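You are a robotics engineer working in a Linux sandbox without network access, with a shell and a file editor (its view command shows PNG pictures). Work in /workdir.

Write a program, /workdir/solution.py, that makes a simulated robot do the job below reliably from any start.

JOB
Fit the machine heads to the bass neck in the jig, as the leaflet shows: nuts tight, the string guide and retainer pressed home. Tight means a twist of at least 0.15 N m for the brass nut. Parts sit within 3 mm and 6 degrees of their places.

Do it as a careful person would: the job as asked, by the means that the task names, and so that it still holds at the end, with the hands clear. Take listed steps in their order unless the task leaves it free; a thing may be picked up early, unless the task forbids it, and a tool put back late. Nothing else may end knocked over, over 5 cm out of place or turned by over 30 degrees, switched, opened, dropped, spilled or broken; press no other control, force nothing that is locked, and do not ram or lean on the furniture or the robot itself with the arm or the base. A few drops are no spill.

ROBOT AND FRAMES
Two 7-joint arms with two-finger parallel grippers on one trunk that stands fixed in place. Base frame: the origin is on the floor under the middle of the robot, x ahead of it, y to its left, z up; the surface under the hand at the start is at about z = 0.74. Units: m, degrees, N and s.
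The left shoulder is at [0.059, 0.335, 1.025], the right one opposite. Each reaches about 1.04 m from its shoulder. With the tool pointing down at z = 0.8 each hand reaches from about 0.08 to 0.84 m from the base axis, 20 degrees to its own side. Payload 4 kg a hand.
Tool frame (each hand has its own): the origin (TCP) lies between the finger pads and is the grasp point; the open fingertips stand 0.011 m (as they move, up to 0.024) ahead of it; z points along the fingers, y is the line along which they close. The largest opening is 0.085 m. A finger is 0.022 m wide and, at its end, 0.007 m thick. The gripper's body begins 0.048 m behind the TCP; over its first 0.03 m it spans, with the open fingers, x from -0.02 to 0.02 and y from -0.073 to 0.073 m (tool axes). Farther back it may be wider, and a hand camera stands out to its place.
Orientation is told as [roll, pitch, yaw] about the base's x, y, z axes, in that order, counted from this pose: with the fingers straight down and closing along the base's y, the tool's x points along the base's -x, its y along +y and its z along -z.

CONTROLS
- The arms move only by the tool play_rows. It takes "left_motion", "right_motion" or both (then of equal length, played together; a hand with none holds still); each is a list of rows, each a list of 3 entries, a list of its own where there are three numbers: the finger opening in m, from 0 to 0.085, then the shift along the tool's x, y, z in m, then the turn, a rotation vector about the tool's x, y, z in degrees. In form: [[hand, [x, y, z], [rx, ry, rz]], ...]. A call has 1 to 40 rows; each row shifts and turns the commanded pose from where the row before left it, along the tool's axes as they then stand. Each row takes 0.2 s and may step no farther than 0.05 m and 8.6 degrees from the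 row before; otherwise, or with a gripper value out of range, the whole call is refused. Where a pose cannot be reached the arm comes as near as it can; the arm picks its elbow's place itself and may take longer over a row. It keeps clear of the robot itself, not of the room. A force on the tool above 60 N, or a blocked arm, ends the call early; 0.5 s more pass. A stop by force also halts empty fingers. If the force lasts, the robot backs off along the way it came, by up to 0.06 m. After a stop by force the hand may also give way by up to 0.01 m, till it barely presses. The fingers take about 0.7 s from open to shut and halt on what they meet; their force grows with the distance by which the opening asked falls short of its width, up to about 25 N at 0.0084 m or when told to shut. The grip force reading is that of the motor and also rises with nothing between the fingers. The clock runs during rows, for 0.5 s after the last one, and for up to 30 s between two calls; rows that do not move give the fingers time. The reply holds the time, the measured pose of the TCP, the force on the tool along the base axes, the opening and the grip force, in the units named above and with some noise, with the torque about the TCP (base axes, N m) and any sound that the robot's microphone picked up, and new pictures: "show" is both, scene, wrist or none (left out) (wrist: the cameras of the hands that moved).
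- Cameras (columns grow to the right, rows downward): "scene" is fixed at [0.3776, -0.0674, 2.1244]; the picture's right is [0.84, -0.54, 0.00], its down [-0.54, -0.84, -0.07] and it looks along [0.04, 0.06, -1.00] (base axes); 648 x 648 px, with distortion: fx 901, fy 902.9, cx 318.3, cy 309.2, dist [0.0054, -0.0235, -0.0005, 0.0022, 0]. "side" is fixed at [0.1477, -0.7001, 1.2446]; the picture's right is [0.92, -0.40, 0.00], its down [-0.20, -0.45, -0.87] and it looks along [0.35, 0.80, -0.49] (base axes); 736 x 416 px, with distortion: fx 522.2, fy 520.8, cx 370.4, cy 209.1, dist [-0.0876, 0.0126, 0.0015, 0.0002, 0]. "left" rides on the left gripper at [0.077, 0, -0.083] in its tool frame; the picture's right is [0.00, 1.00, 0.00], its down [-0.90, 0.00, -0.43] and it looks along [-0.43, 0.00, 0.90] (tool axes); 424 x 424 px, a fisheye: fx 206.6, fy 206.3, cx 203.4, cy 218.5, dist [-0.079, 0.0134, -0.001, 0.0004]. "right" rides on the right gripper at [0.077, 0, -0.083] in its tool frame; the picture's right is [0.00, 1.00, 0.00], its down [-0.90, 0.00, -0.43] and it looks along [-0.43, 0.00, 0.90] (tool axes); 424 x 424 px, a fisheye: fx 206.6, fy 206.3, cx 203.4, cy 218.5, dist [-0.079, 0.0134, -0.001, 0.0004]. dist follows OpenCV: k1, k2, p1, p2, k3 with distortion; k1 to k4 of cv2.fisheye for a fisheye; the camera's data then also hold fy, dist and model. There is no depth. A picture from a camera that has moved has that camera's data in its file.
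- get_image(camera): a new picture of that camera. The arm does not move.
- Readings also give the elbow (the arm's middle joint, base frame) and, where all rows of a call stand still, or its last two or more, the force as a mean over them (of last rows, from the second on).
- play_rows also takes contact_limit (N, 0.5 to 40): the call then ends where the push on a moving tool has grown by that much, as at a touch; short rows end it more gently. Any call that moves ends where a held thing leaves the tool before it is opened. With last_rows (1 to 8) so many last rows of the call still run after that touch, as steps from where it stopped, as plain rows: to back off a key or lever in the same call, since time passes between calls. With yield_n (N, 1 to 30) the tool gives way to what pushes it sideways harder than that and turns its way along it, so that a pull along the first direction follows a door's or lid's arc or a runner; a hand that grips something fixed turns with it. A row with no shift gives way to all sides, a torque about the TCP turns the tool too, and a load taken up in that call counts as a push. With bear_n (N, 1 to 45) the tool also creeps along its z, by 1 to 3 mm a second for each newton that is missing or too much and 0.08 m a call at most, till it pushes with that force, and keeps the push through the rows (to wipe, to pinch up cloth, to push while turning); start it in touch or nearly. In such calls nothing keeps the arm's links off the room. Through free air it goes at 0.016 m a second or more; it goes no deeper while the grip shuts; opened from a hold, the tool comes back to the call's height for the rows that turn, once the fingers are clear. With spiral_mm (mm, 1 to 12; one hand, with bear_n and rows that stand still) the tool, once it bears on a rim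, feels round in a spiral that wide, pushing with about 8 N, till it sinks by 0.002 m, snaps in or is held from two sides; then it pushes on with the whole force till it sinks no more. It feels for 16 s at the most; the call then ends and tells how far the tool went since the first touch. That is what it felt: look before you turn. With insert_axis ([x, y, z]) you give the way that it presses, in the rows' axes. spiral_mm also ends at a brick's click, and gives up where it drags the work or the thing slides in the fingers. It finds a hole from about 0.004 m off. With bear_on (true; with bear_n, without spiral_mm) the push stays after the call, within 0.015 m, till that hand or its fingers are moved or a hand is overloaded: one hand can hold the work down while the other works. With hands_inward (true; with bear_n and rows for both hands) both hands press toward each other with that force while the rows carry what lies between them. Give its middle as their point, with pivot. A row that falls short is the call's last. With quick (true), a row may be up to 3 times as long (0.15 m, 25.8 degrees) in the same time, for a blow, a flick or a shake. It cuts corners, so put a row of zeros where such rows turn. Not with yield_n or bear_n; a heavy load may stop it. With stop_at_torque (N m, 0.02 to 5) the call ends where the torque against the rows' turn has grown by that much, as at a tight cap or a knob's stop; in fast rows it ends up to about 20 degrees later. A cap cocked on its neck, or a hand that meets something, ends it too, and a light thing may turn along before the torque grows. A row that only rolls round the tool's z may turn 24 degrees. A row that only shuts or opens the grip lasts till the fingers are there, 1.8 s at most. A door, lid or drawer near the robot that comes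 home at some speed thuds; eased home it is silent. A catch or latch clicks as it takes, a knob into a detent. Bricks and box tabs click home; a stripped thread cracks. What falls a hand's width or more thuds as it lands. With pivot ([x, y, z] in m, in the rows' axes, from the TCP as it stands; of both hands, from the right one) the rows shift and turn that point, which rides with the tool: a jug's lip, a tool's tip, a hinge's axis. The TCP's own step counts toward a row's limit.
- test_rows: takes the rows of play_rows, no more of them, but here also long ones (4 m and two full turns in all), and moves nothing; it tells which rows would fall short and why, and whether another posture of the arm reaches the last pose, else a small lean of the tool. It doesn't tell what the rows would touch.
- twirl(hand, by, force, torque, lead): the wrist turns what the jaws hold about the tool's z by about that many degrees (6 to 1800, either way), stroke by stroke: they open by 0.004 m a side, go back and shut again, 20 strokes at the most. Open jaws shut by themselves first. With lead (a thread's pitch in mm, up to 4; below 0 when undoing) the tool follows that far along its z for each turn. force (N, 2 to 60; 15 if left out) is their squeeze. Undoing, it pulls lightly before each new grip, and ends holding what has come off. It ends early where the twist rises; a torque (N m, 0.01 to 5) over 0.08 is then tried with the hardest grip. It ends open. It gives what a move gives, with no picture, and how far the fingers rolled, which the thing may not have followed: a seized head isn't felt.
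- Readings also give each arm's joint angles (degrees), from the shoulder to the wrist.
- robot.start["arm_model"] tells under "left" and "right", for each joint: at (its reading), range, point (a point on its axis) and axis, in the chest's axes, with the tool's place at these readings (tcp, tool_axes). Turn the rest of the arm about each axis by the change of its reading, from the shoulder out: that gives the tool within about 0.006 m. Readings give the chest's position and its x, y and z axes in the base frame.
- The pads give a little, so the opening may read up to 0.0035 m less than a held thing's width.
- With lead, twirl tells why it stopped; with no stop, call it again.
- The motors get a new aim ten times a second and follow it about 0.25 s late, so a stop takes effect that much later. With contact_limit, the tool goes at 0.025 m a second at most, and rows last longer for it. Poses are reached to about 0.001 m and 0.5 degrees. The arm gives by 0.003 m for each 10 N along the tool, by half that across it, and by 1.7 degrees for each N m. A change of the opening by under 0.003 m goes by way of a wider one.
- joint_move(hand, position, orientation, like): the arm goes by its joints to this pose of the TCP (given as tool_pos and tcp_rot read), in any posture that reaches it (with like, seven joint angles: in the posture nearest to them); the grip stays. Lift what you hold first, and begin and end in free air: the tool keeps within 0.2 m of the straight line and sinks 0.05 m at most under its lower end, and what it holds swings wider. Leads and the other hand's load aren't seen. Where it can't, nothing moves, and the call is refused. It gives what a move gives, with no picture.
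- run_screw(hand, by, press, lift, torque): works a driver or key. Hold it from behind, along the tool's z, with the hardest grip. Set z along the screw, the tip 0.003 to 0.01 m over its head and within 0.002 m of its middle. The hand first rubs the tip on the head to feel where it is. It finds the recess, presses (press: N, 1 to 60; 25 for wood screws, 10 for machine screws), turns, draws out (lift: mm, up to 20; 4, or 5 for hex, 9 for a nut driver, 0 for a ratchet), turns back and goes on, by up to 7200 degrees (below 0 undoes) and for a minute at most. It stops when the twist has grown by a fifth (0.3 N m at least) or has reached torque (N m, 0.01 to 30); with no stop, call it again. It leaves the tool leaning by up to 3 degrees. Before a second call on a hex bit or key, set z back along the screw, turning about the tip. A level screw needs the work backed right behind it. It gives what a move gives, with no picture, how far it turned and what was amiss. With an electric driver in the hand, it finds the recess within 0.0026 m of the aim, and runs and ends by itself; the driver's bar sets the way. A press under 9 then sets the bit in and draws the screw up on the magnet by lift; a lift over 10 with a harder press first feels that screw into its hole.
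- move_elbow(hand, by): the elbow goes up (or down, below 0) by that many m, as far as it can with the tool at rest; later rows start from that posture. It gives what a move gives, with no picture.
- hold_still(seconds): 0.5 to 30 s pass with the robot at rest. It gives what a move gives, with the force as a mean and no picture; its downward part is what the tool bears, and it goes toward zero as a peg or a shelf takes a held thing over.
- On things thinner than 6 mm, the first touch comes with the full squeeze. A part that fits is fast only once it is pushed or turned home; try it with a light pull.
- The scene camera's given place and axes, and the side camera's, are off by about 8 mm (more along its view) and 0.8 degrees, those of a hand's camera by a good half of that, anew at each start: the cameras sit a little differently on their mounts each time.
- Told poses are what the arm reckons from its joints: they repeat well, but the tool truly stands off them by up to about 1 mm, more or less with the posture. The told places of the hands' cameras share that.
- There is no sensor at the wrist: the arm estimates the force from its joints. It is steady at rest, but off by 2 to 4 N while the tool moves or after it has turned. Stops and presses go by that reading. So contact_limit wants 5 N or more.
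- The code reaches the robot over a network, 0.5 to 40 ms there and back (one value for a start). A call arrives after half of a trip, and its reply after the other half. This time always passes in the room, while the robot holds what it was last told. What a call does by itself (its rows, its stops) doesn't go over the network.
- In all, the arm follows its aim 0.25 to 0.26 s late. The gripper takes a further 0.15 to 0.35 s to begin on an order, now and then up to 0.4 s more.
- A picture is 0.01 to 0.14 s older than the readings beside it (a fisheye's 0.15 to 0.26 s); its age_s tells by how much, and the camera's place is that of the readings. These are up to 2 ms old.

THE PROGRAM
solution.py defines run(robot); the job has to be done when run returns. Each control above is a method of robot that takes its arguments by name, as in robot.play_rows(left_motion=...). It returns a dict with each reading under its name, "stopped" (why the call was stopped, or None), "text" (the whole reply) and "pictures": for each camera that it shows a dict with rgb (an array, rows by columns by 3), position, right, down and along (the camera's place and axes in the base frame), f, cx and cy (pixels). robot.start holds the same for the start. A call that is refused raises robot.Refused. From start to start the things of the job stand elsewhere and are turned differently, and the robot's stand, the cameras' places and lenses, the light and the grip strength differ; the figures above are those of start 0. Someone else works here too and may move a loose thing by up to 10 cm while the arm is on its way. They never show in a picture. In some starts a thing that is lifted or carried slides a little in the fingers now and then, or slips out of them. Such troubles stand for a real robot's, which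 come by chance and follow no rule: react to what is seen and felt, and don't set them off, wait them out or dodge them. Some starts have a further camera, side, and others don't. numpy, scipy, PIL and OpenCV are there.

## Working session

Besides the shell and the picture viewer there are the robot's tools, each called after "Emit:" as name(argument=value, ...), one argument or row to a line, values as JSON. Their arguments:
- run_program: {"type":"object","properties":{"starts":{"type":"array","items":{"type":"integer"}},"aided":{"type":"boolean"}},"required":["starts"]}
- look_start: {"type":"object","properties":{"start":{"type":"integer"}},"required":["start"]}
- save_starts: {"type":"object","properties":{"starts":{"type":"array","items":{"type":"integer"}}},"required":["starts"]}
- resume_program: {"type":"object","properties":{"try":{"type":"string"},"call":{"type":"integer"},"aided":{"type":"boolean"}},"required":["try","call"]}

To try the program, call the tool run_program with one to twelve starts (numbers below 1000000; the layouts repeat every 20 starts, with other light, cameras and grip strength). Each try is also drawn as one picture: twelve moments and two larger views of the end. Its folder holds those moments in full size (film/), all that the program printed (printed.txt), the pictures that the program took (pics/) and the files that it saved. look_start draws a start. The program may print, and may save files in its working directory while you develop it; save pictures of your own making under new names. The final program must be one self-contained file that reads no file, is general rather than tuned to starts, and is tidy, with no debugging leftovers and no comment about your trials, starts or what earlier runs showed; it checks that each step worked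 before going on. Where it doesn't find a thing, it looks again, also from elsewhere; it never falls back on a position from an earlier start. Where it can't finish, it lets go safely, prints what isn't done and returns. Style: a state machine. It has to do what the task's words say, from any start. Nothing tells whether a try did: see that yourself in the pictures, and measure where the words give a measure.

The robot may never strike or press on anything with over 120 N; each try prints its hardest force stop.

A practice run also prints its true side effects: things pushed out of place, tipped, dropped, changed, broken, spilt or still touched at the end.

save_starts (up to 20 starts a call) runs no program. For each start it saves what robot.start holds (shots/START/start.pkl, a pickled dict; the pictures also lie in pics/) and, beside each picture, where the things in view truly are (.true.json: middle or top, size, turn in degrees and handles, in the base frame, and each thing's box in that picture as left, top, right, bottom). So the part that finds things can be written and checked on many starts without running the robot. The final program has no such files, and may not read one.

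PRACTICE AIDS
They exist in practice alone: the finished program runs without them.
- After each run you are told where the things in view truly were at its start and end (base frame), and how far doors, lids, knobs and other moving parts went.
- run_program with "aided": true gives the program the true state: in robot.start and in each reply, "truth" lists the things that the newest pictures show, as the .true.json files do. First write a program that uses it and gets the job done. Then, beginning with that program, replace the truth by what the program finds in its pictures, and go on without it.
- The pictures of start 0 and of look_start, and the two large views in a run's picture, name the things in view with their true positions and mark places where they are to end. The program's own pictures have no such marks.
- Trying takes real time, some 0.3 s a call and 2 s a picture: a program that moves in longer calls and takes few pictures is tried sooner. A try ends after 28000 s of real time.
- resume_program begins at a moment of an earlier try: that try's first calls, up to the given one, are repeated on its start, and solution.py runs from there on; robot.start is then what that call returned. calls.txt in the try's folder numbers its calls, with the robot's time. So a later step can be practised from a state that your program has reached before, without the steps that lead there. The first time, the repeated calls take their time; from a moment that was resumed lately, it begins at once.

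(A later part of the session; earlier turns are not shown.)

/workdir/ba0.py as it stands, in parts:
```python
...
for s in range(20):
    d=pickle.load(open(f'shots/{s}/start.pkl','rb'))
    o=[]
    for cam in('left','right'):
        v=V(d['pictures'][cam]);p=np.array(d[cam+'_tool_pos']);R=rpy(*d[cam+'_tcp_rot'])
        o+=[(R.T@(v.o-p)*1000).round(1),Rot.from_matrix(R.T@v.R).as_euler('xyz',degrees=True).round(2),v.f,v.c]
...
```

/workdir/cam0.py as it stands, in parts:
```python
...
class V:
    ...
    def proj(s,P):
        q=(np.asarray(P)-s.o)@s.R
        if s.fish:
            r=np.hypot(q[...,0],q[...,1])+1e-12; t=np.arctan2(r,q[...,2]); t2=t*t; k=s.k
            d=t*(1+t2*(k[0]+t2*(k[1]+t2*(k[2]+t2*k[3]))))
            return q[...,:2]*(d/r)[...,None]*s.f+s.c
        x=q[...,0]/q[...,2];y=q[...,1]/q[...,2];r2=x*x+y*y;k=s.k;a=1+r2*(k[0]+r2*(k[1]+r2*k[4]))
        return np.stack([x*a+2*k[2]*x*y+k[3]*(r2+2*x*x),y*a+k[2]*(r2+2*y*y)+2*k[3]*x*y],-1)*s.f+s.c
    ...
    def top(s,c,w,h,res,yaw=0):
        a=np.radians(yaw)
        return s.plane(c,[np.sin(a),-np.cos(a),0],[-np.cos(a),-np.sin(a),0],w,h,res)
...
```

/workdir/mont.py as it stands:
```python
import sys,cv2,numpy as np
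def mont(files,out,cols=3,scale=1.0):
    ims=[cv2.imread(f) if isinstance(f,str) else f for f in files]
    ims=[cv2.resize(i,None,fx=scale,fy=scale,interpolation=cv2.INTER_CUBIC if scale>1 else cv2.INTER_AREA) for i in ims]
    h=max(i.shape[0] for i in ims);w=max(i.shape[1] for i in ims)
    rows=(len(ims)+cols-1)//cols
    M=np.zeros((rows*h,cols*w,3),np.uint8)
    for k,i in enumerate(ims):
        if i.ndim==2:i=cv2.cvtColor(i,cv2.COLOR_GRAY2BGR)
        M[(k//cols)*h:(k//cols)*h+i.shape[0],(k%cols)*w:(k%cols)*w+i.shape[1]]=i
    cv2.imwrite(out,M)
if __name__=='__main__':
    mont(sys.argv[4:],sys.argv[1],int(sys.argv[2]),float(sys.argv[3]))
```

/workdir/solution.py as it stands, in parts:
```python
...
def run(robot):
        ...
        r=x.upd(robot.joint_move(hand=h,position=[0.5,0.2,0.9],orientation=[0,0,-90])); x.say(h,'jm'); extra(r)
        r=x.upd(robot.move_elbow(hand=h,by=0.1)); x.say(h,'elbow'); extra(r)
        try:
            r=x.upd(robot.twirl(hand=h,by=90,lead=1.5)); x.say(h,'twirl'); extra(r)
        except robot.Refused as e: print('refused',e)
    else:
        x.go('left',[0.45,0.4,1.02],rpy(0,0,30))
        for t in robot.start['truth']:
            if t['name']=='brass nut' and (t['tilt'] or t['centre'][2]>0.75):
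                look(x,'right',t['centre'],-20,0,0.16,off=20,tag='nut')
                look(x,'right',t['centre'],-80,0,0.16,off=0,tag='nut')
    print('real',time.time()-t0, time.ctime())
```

```bash
cd /workdir; ls runs; grep -E "^t0|^real" runs/00[4-7]*/printed.txt; cat runs/004*/printed.txt | sed -E 's/ M \[[^]]*\]//' | cut -c1-700
```

```text
002_start0
003_start0
004_start20
004_start4
004_start6
004_start7
runs/004_start20/printed.txt:t0 Wed Dec 23 03:25:56 2026
runs/004_start20/printed.txt:real 46.14454770088196 Wed Dec 23 03:26:42 2026
runs/004_start4/printed.txt:t0 Wed Dec 23 03:25:53 2026
runs/004_start4/printed.txt:real 11.572354078292847 Wed Dec 23 03:26:05 2026
runs/004_start6/printed.txt:t0 Wed Dec 23 03:25:52 2026
runs/004_start6/printed.txt:real 11.574453592300415 Wed Dec 23 03:26:04 2026
runs/004_start7/printed.txt:t0 Wed Dec 23 03:25:55 2026
runs/004_start7/printed.txt:real 18.53048348426819 Wed Dec 23 03:26:14 2026
t0 Wed Dec 23 03:25:56 2026
2.2 left go [0.46 0.28 0.82] -> [0.4604, 0.2795, 0.8199] [0.4, 0.2, 60.0] F [-1.6, 0.3, 1.4] w 0.0851 0.1 q [-10.1, 34.3, -24.3, 111.6, 21.6, 38.9, 92.4]
3.1 left grip 0.0850 -> [0.4601, 0.2797, 0.8207] [0.3, 0.1, 59.9] F [-1.6, 0.0, 1.0] w 0.0851 0.0 q [-10.1, 34.2, -24.3, 111.7, 21.6, 38.8, 92.5]
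4.0 left grip 0.0850 -> [0.4602, 0.2798, 0.8206] [0.3, 0.1, 59.9] F [-1.6, -0.1, 0.9] w 0.0851 0.1 q [-10.1, 34.2, -24.3, 111.7, 21.6, 38.8, 92.5]
4.9 left grip 0.0850 -> [0.4602, 0.2798, 0.8206] [0.3, 0.1, 59.9] F [-1.8, 0.2, 1.0] w 0.0851 0.0 q [-10.1, 34.2, -24.3, 111.7, 21.6, 38.8, 92.5]
5.7 left +.2 -> [0.4602, 0.2798, 0.8206] [0.3, 0.1, 59.9] F [-1.5, 0.4, 1.1] w 0.0851 0.1 q [-10.1, 34.2, -24.3, 111.7, 21.6, 38.8, 92.5]
6.4 left +.2 -> [0.4602, 0.2798, 0.8206] [0.3, 0.1, 59.9] F [-1.5, 0.5, 1.0] w 0.0851 0.1 q [-10.1, 34.2, -24.3, 111.7, 21.6, 38.9, 92.5]
7.1 left +.2 -> [0.4602, 0.2798, 0.8206] [0.3, 0.1, 59.9] F [-1.5, 0.4, 1.0] w 0.0851 0.0 q [-10.1, 34.2, -24.3, 111.7, 21.6, 38.8, 92.5]
7.8 left +.2 -> [0.4595, 0.2792, 0.8207] [0.2, 0.1, 59.9] F [-1.1, 0.3, 0.9] w 0.0851 0.0 q [-10.1, 34.1, -24.3, 111.9, 21.6, 38.7, 92.4]
8.5 left +.2 -> [0.4595, 0.2793, 0.8208] [0.2, 0.1, 59.9] F [-1.0, 0.4, 0.9] w 0.0851 0.1 q [-10.1, 34.1, -24.3, 111.9, 21.6, 38.8, 92.4]
9.2 left +.2 -> [0.4594, 0.2793, 0.8207] [0.3, 0.1, 59.9] F [-0.8, 0.4, 0.7] w 0.0851 0.0 q [-10.1, 34.1, -24.3, 111.9, 21.6, 38.8, 92.4]
9.9 left +.2 -> [0.4595, 0.2793, 0.8207] [0.3, 0.1, 59.9] F [-1.0, 0.4, 0.8] w 0.0851 0.1 q [-10.1, 34.1, -24.3, 111.9, 21.6, 38.8, 92.4]
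10.7 left +.2 -> [0.4595, 0.2793, 0.8207] [0.3, 0.1, 59.9] F [-0.9, 0.5, 0.8] w 0.0851 0.1 q [-10.1, 34.1, -24.3, 111.9, 21.6, 38.8, 92.4]
11.4 left -.4 -> [0.4595, 0.2793, 0.8207] [0.3, 0.1, 59.9] F [-1.0, 0.5, 0.9] w 0.0851 0.1 q [-10.1, 34.1, -24.3, 111.9, 21.6, 38.8, 92.4]
12.1 left -.4 -> [0.4595, 0.2793, 0.8207] [0.3, 0.1, 59.9] F [-1.1, 0.4, 0.8] w 0.0851 0.0 q [-10.1, 34.1, -24.3, 111.9, 21.6, 38.8, 92.4]
12.8 left -.4 -> [0.4603, 0.2796, 0.8205] [0.3, 0.1, 59.9] F [-0.4, 0.7, 1.4] w 0.0851 0.0 q [-10.1, 34.2, -24.3, 111.7, 21.6, 38.9, 92.5]
13.5 left -.4 -> [0.4602, 0.2795, 0.8205] [0.3, 0.1, 59.9] F [-0.3, 0.6, 1.6] w 0.0851 0.0 q [-10.1, 34.2, -24.3, 111.7, 21.6, 38.8, 92.5]
14.2 left go [0.46 0.28 0.82] -> [0.4598, 0.2806, 0.8196] [-0.5, 0.0, 59.9] F [-0.4, 0.6, 2.3] w 0.0851 0.1 q [-10.4, 33.9, -24.2, 112.6, 21.9, 37.5, 92.4]
14.9 left go [0.46 0.28 0.82] -> [0.4602, 0.2792, 0.8204] [0.2, 0.0, 60.2] F [-1.0, 0.8, 1.3] w 0.0851 0.1 q [-9.9, 34.1, -24.2, 111.8, 21.6, 38.7, 92.0]
15.7 left go [0.46 0.28 0.82] -> [0.4596, 0.2801, 0.8206] [0.1, 0.0, 60.2] F [0.0, 1.7, 0.9] w 0.0851 0.1 q [-10.0, 34.0, -24.1, 112.0, 21.7, 38.5, 92.1]
16.6 left go [0.46  0.28  0.772] -> [0.4603, 0.2806, 0.7706] [0.2, 0.0, 59.7] F [-0.4, 0.7, 2.3] w 0.0851 0.0 q [-7.3, 39.9, -20.3, 113.9, 25.8, 30.8, 89.1]
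17.3 left grip 0.0850 -> [0.4603, 0.2807, 0.7711] [0.1, -0.1, 59.7] F [0.1, 0.9, 1.9] w 0.0851 0.0 q [-7.3, 39.7, -20.2, 114.0, 25.9, 30.7, 89.1]
STOPPED stopped in row 25 (left hand): the force on the tool changed by as much as was asked; the commanded pose now lies on the row's line, as far along as the tool got
22.9 left go [0.46  0.28  0.745] -> [0.4605, 0.2809, 0.7508] [0.1, 0.0, 59.8] F [-0.7, 0.9, -0.5] w 0.0851 0.0 q [-6.0, 42.2, -18.4, 114.5, 27.4, 27.5, 87.7]
    ["left joints allow a turn about the tool's z of: [120.0, -350.0]", "stopped in row 25 (left hand): the force on the tool changed by as much as was asked; the commanded pose now lies on the row's line, as far along as the tool got"] stopped in row 25 (left hand): the force on the tool changed by as much as was asked; the commanded pose now lies on the row's line, as far along as the tool got
23.9 left hold -> [0.4605, 0.2809, 0.7508] [0.1, -0.1, 59.7] F [-0.9, 0.8, -0.6] w 0.0851 0.0 q [-6.0, 42.2, -18.4, 114.5, 27.4, 27.5, 87.7]
    [] None
24.6 left go [0.46  0.28  0.772] -> [0.4592, 0.2796, 0.772] [0.0, -0.1, 60.2] F [-0.9, -0.3, -1.6] w 0.0851 0.1 q [-7.1, 39.6, -20.3, 114.2, 25.9, 30.6, 88.3]
25.9 left grip 0.0600 -> [0.46, 0.2795, 0.7718] [0.0, -0.1, 60.2] F [-0.9, 0.0, -1.0] w 0.0604 0.0 q [-7.1, 39.6, -20.3, 114.1, 25.9, 30.6, 88.3]
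STOPPED stopped in row 18 (left hand): the force on the tool changed by as much as was asked; the commanded pose now lies on the row's line, as far along as the tool got
29.9 left go [0.46  0.28  0.745] -> [0.4602, 0.2794, 0.7587] [0.0, -0.1, 60.3] F [0.0, 0.2, 0.8] w 0.0604 0.0 q [-6.3, 41.2, -19.1, 114.3, 26.9, 28.7, 87.4]
    ["left joints allow a turn about the tool's z of: [120.0, -350.0]", "stopped in row 18 (left hand): the force on the tool changed by as much as was asked; the commanded pose now lies on the row's line, as far along as the tool got"] stopped in row 18 (left hand): the force on the tool changed by as much as was asked; the commanded pose now lies on the row's line, as far along as the tool got
31.0 left hold -> [0.4603, 0.2793, 0.7587] [0.0, -0.1, 60.2] F [0.3, 0.2, 0.7] w 0.0604 0.5 q [-6.2, 41.2, -19.1, 114.3, 26.9, 28.7, 87.4]
    [] None
31.7 left go [0.46  0.28  0.772] -> [0.4595, 0.2805, 0.7723] [-0.4, 0.1, 59.7] F [-0.2, -0.9, 0.9] w 0.0604 0.1 q [-7.9, 39.5, -20.8, 114.5, 26.2, 30.2, 88.9]
33.2 left grip 0.0400 -> [0.4595, 0.2805, 0.7724] [-0.4, 0.1, 59.7] F [0.1, -0.6, 0.6] w 0.0403 0.1 q [-7.9, 39.5, -20.8, 114.5, 26.1, 30.2, 88.9]
STOPPED stopped in row 14 (left hand): the force on the tool changed by as much as was asked; the commanded pose now lies on the row's line, as far along as the tool got
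36.5 left go [0.46  0.28  0.745] -> [0.46, 0.2803, 0.7623] [0.0, -0.1, 60.2] F [-0.6, -0.7, 0.4] w 0.0403 0.1 q [-6.7, 40.8, -19.5, 114.4, 26.8, 29.2, 87.6]
    ["left joints allow a turn about the tool's z of: [120.0, -350.0]", "stopped in row 14 (left hand): the force on the tool changed by as much as was asked; the commanded pose now lies on the row's line, as far along as the tool got"] stopped in row 14 (left hand): the force on the tool changed by as much as was asked; the commanded pose now lies on the row's line, as far along as the tool got
37.5 left hold -> [0.46, 0.2805, 0.7624] [0.0, -0.1, 60.2] F [-0.8, -0.5, 0.5] w 0.0403 0.1 q [-6.7, 40.7, -19.5, 114.4, 26.8, 29.2, 87.6]
    [] None
38.2 left go [0.46  0.28  0.772] -> [0.4598, 0.28, 0.7723] [0.3, 0.2, 59.7] F [0.7, 0.9, 0.5] w 0.0403 0.1 q [-7.8, 39.9, -21.1, 113.7, 26.0, 31.4, 89.0]
39.3 left grip 0.0250 -> [0.4599, 0.28, 0.7722] [0.3, 0.3, 59.7] F [0.7, 1.0, 0.8] w 0.0251 0.1 q [-7.8, 39.9, -21.1, 113.7, 26.0, 31.4, 89.0]
STOPPED stopped in row 13 (left hand): the force on the tool changed by as much as was asked; the commanded pose now lies on the row's line, as far along as the tool got
42.4 left go [0.46  0.28  0.745] -> [0.46, 0.2796, 0.764] [0.1, 0.1, 59.8] F [-0.9, -0.5, -0.2] w 0.0251 0.0 q [-7.1, 40.8, -20.1, 114.0, 26.8, 29.8, 88.1]
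    ["left joints allow a turn about the tool's z of: [120.0, -350.0]", "stopped in row 13 (left hand): the force on the tool changed by as much as was asked; the commanded pose now lies on the row's line, as far along as the tool got"] stopped in row 13 (left hand): the force on the tool changed by as much as was asked; the commanded pose now lies on the row's line, as far along as the tool got
43.4 left hold -> [0.4601, 0.2796, 0.764] [0.1, 0.1, 59.8] F [-1.1, -0.5, -0.4] w 0.0251 0.0 q [-7.1, 40.8, -20.2, 114.0, 26.7, 29.9, 88.2]
    [] None
44.1 left go [0.46  0.28  0.772] -> [0.4598, 0.2801, 0.7719] [-0.3, 0.4, 60.2] F [-0.3, -0.2, -0.7] w 0.0251 0.1 q [-8.2, 39.7, -21.1, 114.2, 26.0, 30.5, 88.6]
45.2 left grip 0.0120 -> [0.4596, 0.2809, 0.7721] [-0.3, 0.4, 60.2] F [-0.2, -0.2, -1.7] w 0.0125 0.1 q [-8.3, 39.7, -21.1, 114.3, 26.0, 30.4, 88.7]
STOPPED stopped in row 11 (left hand): the force on the tool changed by as much as was asked; the commanded pose now lies on the row's line, as far along as the tool got
47.9 left go [0.46  0.28  0.745] -> [0.4591, 0.2798, 0.7642] [-0.1, -0.3, 60.3] F [0.5, 0.3, 1.8] w 0.0125 0.0 q [-6.6, 40.4, -19.6, 114.6, 27.0, 29.2, 87.2]
    ["left joints allow a turn about the tool's z of: [120.0, -350.0]", "stopped in row 11 (left hand): the force on the tool changed by as much as was asked; the commanded pose now lies on the row's line, as far along as the tool got"] stopped in row 11 (left hand): the force on the tool changed by as much as was asked; the commanded pose now lies on the row's line, as far along as the tool got
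48.9 left hold -> [0.4591, 0.2799, 0.7642] [-0.2, -0.3, 60.3] F [0.4, 0.3, 1.4] w 0.0125 0.2 q [-6.6, 40.4, -19.6, 114.6, 27.0, 29.1, 87.2]
    [] None
49.6 left go [0.46  0.28  0.772] -> [0.4599, 0.2808, 0.7725] [0.1, 0.1, 59.8] F [-0.1, -0.1, 1.0] w 0.0125 0.1 q [-7.9, 39.8, -21.1, 113.9, 26.3, 31.1, 88.7]
50.7 left grip 0.0000 -> [0.4599, 0.2807, 0.7725] [0.1, 0.1, 59.7] F [0.4, -0.4, 0.7] w 0.0 16.4 q [-7.9, 39.8, -21.1, 113.9, 26.3, 31.1, 88.7]
STOPPED stopped in row 10 (left hand): the force on the tool changed by as much as was asked; the commanded pose now lies on the row's line, as far along as the tool got
53.3 left go [0.46  0.28  0.745] -> [0.4608, 0.2806, 0.7637] [0.1, 0.1, 59.8] F [-2.1, 0.0, 0.5] w 0.0 17.0 q [-7.4, 40.8, -20.3, 114.0, 27.0, 29.9, 88.2]
    ["left joints allow a turn about the tool's z of: [120.0, -350.0]", "stopped in row 10 (left hand): the force on the tool changed by as much as was asked; the commanded pose now lies on the row's line, as far along as the tool got"] stopped in row 10 (left hand): the force on the tool changed by as much as was asked; the commanded pose now lies on the row's line, as far along as the tool got
54.3 left hold -> [0.4608, 0.2806, 0.7637] [0.1, 0.1, 59.8] F [-2.3, -0.2, 0.5] w 0.0 16.5 q [-7.4, 40.8, -20.3, 114.0, 27.0, 29.9, 88.2]
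    [] None
55.6 left go [0.46 0.28 0.9 ] -> [0.4593, 0.2802, 0.9009] [0.0, 0.0, 59.8] F [-0.8, 0.5, 0.1] w 0.03 0.0 q [-15.4, 26.2, -30.8, 106.7, 16.8, 51.6, 96.8]
{'stopped': None, 'text': 'left hand would fall short: row 1 (row 1: joint 6, 7 at its end (1 is at the shoulder); short by 0.001 m and 34.0 degrees; another posture of the arm reaches the last pose)', 'left hand would fall short': 'row 1 (row 1: joint 6, 7 at its end (1 is at the shoulder); short by 0.001 m and 34.0 degrees; another posture of the arm reaches the last pose)', 'truth': [{'name': 'machine head', 'centre': [0.595, 0.132, 0.77], 'size': [0.029, 0.072, 0.06], 'yaw': -21.0, 'tilt': 0, 'foot_top_z': [0.74, 0.799]}, {'name': 'machine head', 'centre': [0.408, 0.398, 0.77], 'size': [0.029, 0.072, 0.06], 'yaw': -63.0, 'tilt': 0, 'foot_top_z': [0.74, 0.799]}, {'name': 'machine head', '
{'stopped': None, 'text': 'every row is in reach', 'every row is in reach': '', 'truth': [{'name': 'machine head', 'centre': [0.595, 0.132, 0.77], 'size': [0.029, 0.072, 0.06], 'yaw': -21.0, 'tilt': 0, 'foot_top_z': [0.74, 0.799]}, {'name': 'machine head', 'centre': [0.408, 0.398, 0.77], 'size': [0.029, 0.072, 0.06], 'yaw': -63.0, 'tilt': 0, 'foot_top_z': [0.74, 0.799]}, {'name': 'machine head', 'centre': [0.328, 0.317, 0.77], 'size': [0.029, 0.072, 0.06], 'yaw': -69.0, 'tilt': 0, 'foot_top_z': [0.74, 0.799]}, {'name': 'machine head', 'centre': [0.572, 0.299, 0.77], 'size': [0.029, 0.072, 0.06], 'yaw': 4.0, 'tilt': 0, 'foot_top_z': [0.74, 0.799]}, {'name': 'bass neck', 'centre': [0.348, -0.0
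{'stopped': None, 'text': 'left hand would fall short: row 1 (row 1: joint 4 at its end (1 is at the shoulder); short by 0.247 m and 0.0 degrees; no clear posture reaches the last pose from here)', 'left hand would fall short': 'row 1 (row 1: joint 4 at its end (1 is at the shoulder); short by 0.247 m and 0.0 degrees; no clear posture reaches the last pose from here)', 'truth': [{'name': 'machine head', 'centre': [0.595, 0.132, 0.77], 'size': [0.029, 0.072, 0.06], 'yaw': -21.0, 'tilt': 0, 'foot_top_z': [0.74, 0.799]}, {'name': 'machine head', 'centre': [0.408, 0.398, 0.77], 'size': [0.029, 0.072, 0.06], 'yaw': -63.0, 'tilt': 0, 'foot_top_z': [0.74, 0.799]}, {'name': 'machine head', 'centre':
65.3 left jm -> [0.4998, 0.2002, 0.9] [0.0, 0.3, -90.1] F [-1.3, 0.6, 0.0] w 0.03 0.0 q [46.3, 34.3, 46.1, 98.0, -27.6, 59.8, -80.8]
    [] None
66.6 left elbow -> [0.4999, 0.2002, 0.9] [0.0, 0.3, -90.1] F [-0.8, 0.8, -0.8] w 0.03 0.0 q [36.7, 30.8, 30.3, 97.6, -17.7, 56.5, -90.0]
    ['left hand out of reach, approached as far as the arm can: row 1'] None
69.3 left twirl -> [0.4999, 0.2002, 0.9] [0.0, 0.3, -90.1] F [-1.0, 0.1, -0.5] w 0.0 18.6 q [36.8, 30.8, 30.3, 97.6, -17.7, 56.5, -90.0]
    ['fingers rolled: 0.0', 'strokes: 0', 'stopped: the jaws are shut, and hold nothing'] the jaws are shut, and hold nothing
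real 46.14454770088196 Wed Dec 23 03:26:42 2026
t0 Wed Dec 23 03:25:53 2026
2.3 left go [0.45 0.4  1.02] -> [0.4504, 0.3996, 1.0195] [0.0, 0.0, 29.7] F [-0.6, 1.7, 1.8] w 0.0852 0.0 q [-23.6, 14.7, -16.9, 95.2, 4.5, 70.8, 156.0]
4.8 right  -> [0.4296, 0.0172, 0.8259] [-0.2, -0.1, -19.8] F [0.4, 1.5, -1.4] w 0.0852 0.1 q [22.7, 46.0, -34.7, 90.3, 30.7, 53.7, 92.3]
7.1 right  -> [0.3739, 0.0298, 0.8125] [0.0, 0.1, -80.3] F [5.7, 5.1, -2.4] w 0.0852 0.0 q [36.8, 40.6, -18.5, 97.9, 17.1, 44.3, 36.3]
9.5 right  -> [0.5222, -0.174, 0.8261] [0.3, 0.0, -19.9] F [1.1, 1.4, -0.8] w 0.0852 0.0 q [-4.3, 44.7, -37.3, 94.8, 32.7, 51.6, 114.3]
11.8 right  -> [0.4651, -0.1608, 0.813] [-0.2, -0.1, -80.0] F [3.3, 5.8, -1.7] w 0.0852 0.2 q [8.5, 37.6, -20.8, 105.3, 19.4, 40.9, 59.8]
real 11.572354078292847 Wed Dec 23 03:26:05 2026
t0 Wed Dec 23 03:25:52 2026
2.7 left go [0.45 0.4  1.02] -> [0.4511, 0.3995, 1.0198] [-0.1, -0.1, 30.0] F [1.3, 0.0, 0.9] w 0.0853 0.0 q [-36.3, 16.9, -34.1, 94.7, 9.8, 71.3, 150.2]
5.6 right  -> [0.672, -0.0978, 0.8266] [-0.1, -0.3, -19.8] F [-0.8, -1.9, -2.0] w 0.0853 0.2 q [3.2, 69.0, -57.3, 50.2, 53.0, 80.9, 116.1]
8.0 right  -> [0.6174, -0.0852, 0.8118] [-0.3, 0.0, -80.3] F [-1.0, -1.4, -0.9] w 0.0853 0.1 q [3.7, 62.2, -47.8, 65.1, 44.0, 70.2, 50.4]
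10.4 right  -> [0.6598, -0.2146, 0.8316] [0.3, 0.2, -19.8] F [-1.0, 0.1, -1.0] w 0.0853 0.0 q [-12.3, 65.1, -59.7, 63.8, 53.1, 76.9, 119.8]
12.8 right  -> [0.6021, -0.1999, 0.8179] [0.1, -0.2, -80.0] F [0.1, 0.0, -2.0] w 0.0853 0.0 q [-10.8, 56.8, -49.2, 79.0, 44.9, 64.4, 55.3]
real 11.574453592300415 Wed Dec 23 03:26:04 2026
t0 Wed Dec 23 03:25:55 2026
1.6 left go [0.45 0.4  1.02] -> [0.4493, 0.4005, 1.02] [-0.3, -0.1, 29.9] F [-3.0, -1.2, -0.1] w 0.0851 0.1 q [-26.7, 14.8, -20.6, 95.4, 5.3, 70.6, 155.1]
3.7 right  -> [0.5449, -0.286, 0.8256] [-0.1, 0.0, -20.1] F [0.5, 0.1, -0.8] w 0.0851 0.1 q [-17.2, 44.6, -36.7, 94.7, 32.4, 51.8, 127.7]
6.1 right  -> [0.4881, -0.2712, 0.8104] [0.0, -0.1, -80.0] F [-0.4, 2.2, -1.6] w 0.0851 0.0 q [-6.1, 37.0, -20.3, 107.0, 19.4, 39.3, 74.4]
8.4 right  -> [0.5097, -0.052, 0.8323] [0.0, 0.0, -20.0] F [-0.5, -0.7, 0.0] w 0.0851 0.1 q [11.5, 47.9, -35.9, 85.2, 31.2, 57.1, 104.4]
10.8 right  -> [0.4535, -0.039, 0.8172] [0.1, -0.1, -79.9] F [-0.3, 1.8, -1.5] w 0.0851 0.0 q [23.9, 41.5, -19.9, 95.2, 18.3, 46.5, 48.2]
13.1 right  -> [0.4628, -0.1752, 0.8258] [0.5, 0.1, -20.0] F [1.0, 1.9, -1.1] w 0.0851 0.0 q [-4.8, 39.6, -38.3, 106.2, 33.0, 45.5, 109.1]
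15.5 right  -> [0.4062, -0.1625, 0.8115] [-0.1, 0.0, -80.0] F [-1.4, 0.5, -2.8] w 0.0851 0.3 q [11.4, 32.8, -19.7, 116.0, 18.8, 34.4, 56.2]
18.0 right  -> [0.5541, 0.0022, 0.8267] [-0.1, 0.1, -20.0] F [-1.4, 0.3, -0.1] w 0.0851 0.0 q [17.7, 55.4, -34.9, 68.8, 31.3, 65.0, 106.3]
20.3 right  -> [0.4979, 0.0149, 0.8121] [0.0, -0.1, -80.1] F [-0.4, 2.5, -2.9] w 0.0851 0.0 q [27.2, 49.0, -20.2, 79.8, 18.7, 54.5, 48.1]
real 18.53048348426819 Wed Dec 23 03:26:14 2026
```

```bash
cd /workdir; cat > sh.py <<'E'
import sys,pickle,cv2,glob,os
from mont import mont
def rundir(run):
    run=str(run)
    if '_' in run: a,b=run.split('_'); return f'/workdir/runs/{int(a):03d}_start{b}'
    return sorted(glob.glob(f'/workdir/runs/{int(run):03d}_*'))[0]
def load(run):
    f=open(rundir(run)+'/shots.pkl','rb'); out=[]
    while True:
        try: o=pickle.load(f)
        except EOFError: return out
        out+=o if isinstance(o,list) else [o]
if __name__=='__main__':
    S=load(sys.argv[1]); cols=int(sys.argv[2]); sc=float(sys.argv[3])
    idx=eval(sys.argv[4]) if len(sys.argv)>4 else range(len(S))
    ims=[]
    for i in idx:
        if i>=len(S): break
        im=S[i]['rgb'][:,:,::-1]
        if S[i]['model']=='fisheye': im=im[::-1,::-1]
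        im=im.copy(); cv2.putText(im,f"{i} {S[i].get('tag','')}",(2,12),0,0.4,(0,255,255),1); ims.append(im)
    mont(ims,sys.argv[5] if len(sys.argv)>5 else '/workdir/v/a.png',cols,sc)
E
python3 - <<'E'
from cam0 import *
ims=[]
for r in('4_4','4_7','4_6'):
    S=load(r)
    N=[t for t in S[0]['truth'] if t['name']=='brass nut' and (t['tilt'] or t['centre'][2]>0.75)]
    for i,p in enumerate(S):
        v=V(p); t=N[i//2]; u=v.proj(t['centre'])
        im=cv2.getRectSubPix(v.rgb[:,:,::-1].copy(),(80,80),tuple(u))[::-1,::-1]; im=cv2.resize(im,None,fx=4.5,fy=4.5,interpolation=cv2.INTER_CUBIC)
        cv2.putText(im,f"{r} {t['tilt']} {t['foot_top_z']}",(2,14),0,0.5,(0,255,255),1); ims.append(im)
mont(ims,'v/a.png',4,1)
E
```

```text
(no output)
```

View /workdir/v/a.png

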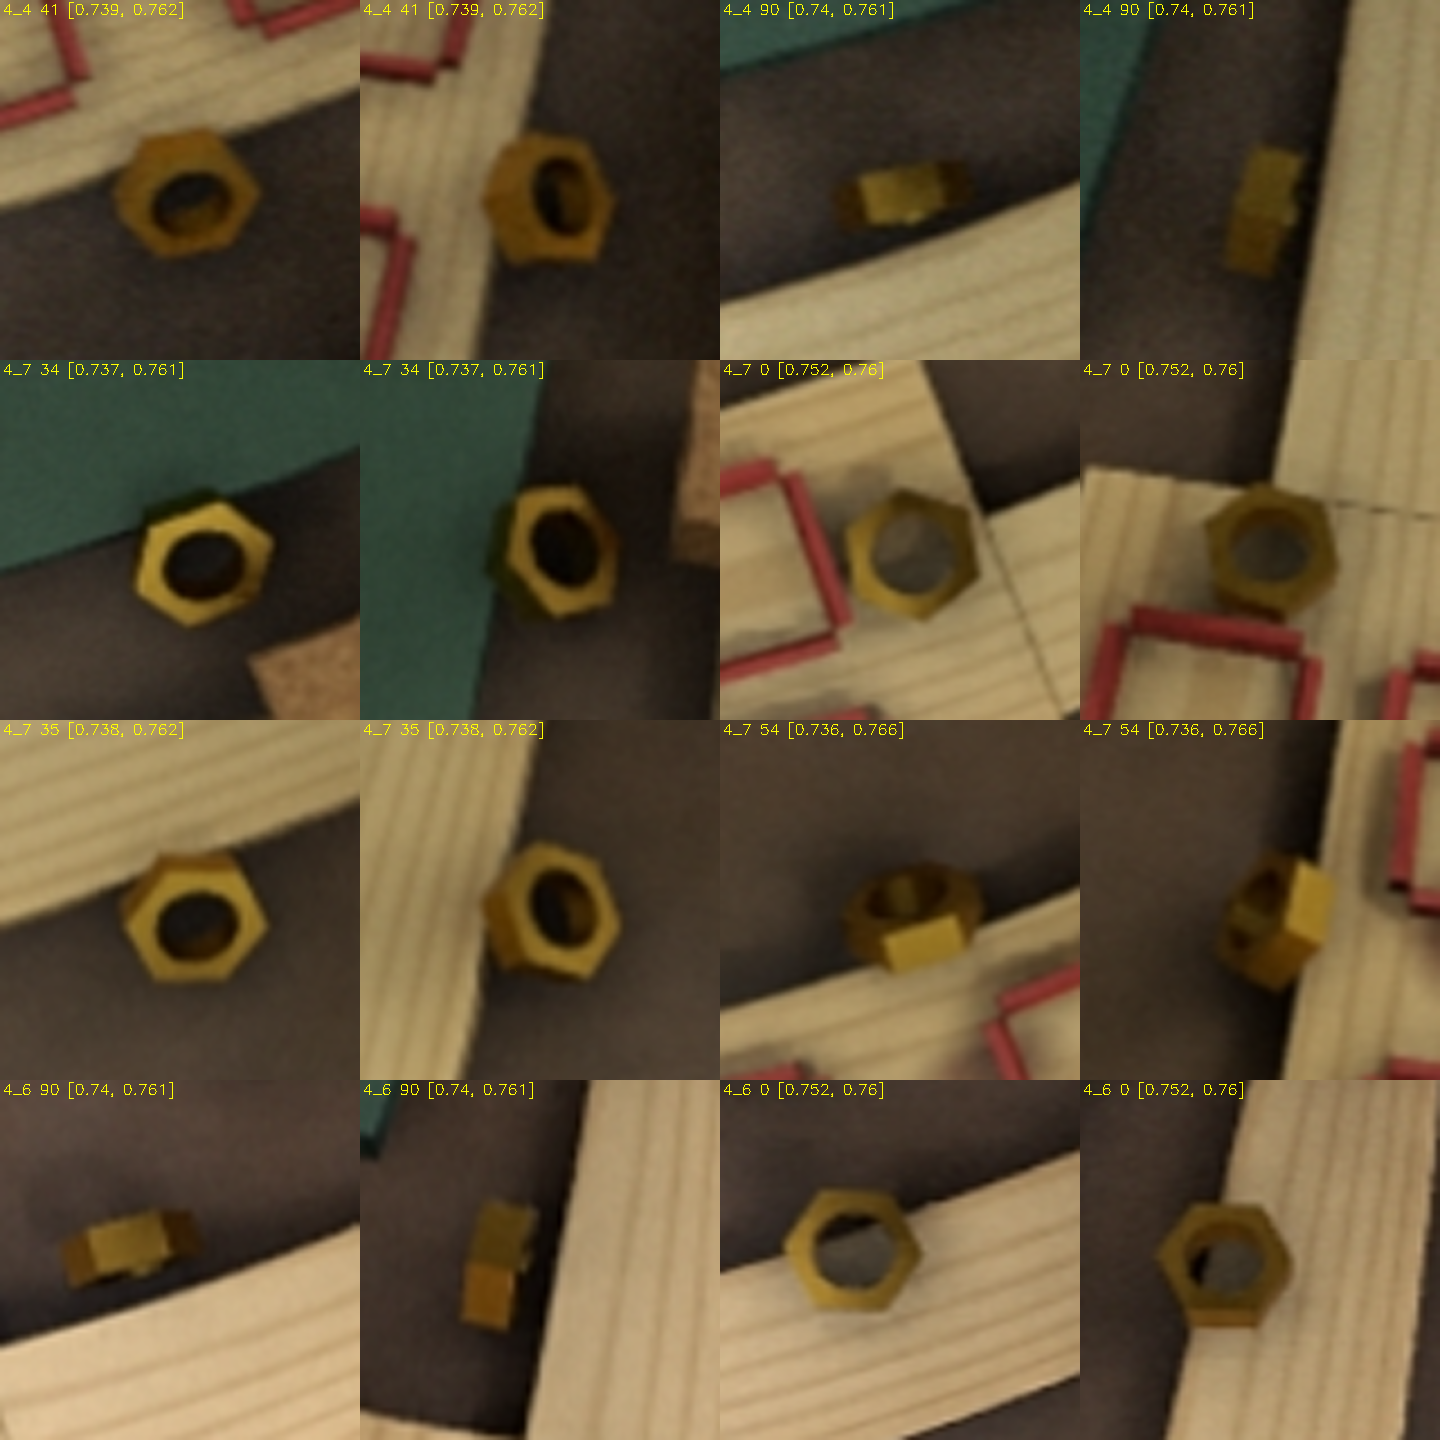

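```bash
cd /workdir; python3 - <<'E'
from cam0 import *
ims=[]
for s in range(20):
    d=pickle.load(open(f'shots/{s}/start.pkl','rb'))
    v=V(d['pictures']['scene']); r=0.0024
    im=v.top([0.55,0,0.745],1.15,0.8,r)
    for sy in(0.33,-0.33): cv2.circle(im,(int((0.575-sy)/r),int((0.95-0.06)/r)),int(0.72/r),(255,255,0),1)
    cv2.putText(im,str(s),(2,18),0,0.7,(0,255,255),2); ims.append(im)
mont(ims,'v/a.png',4,1)
E
```

```text
(no output)
```

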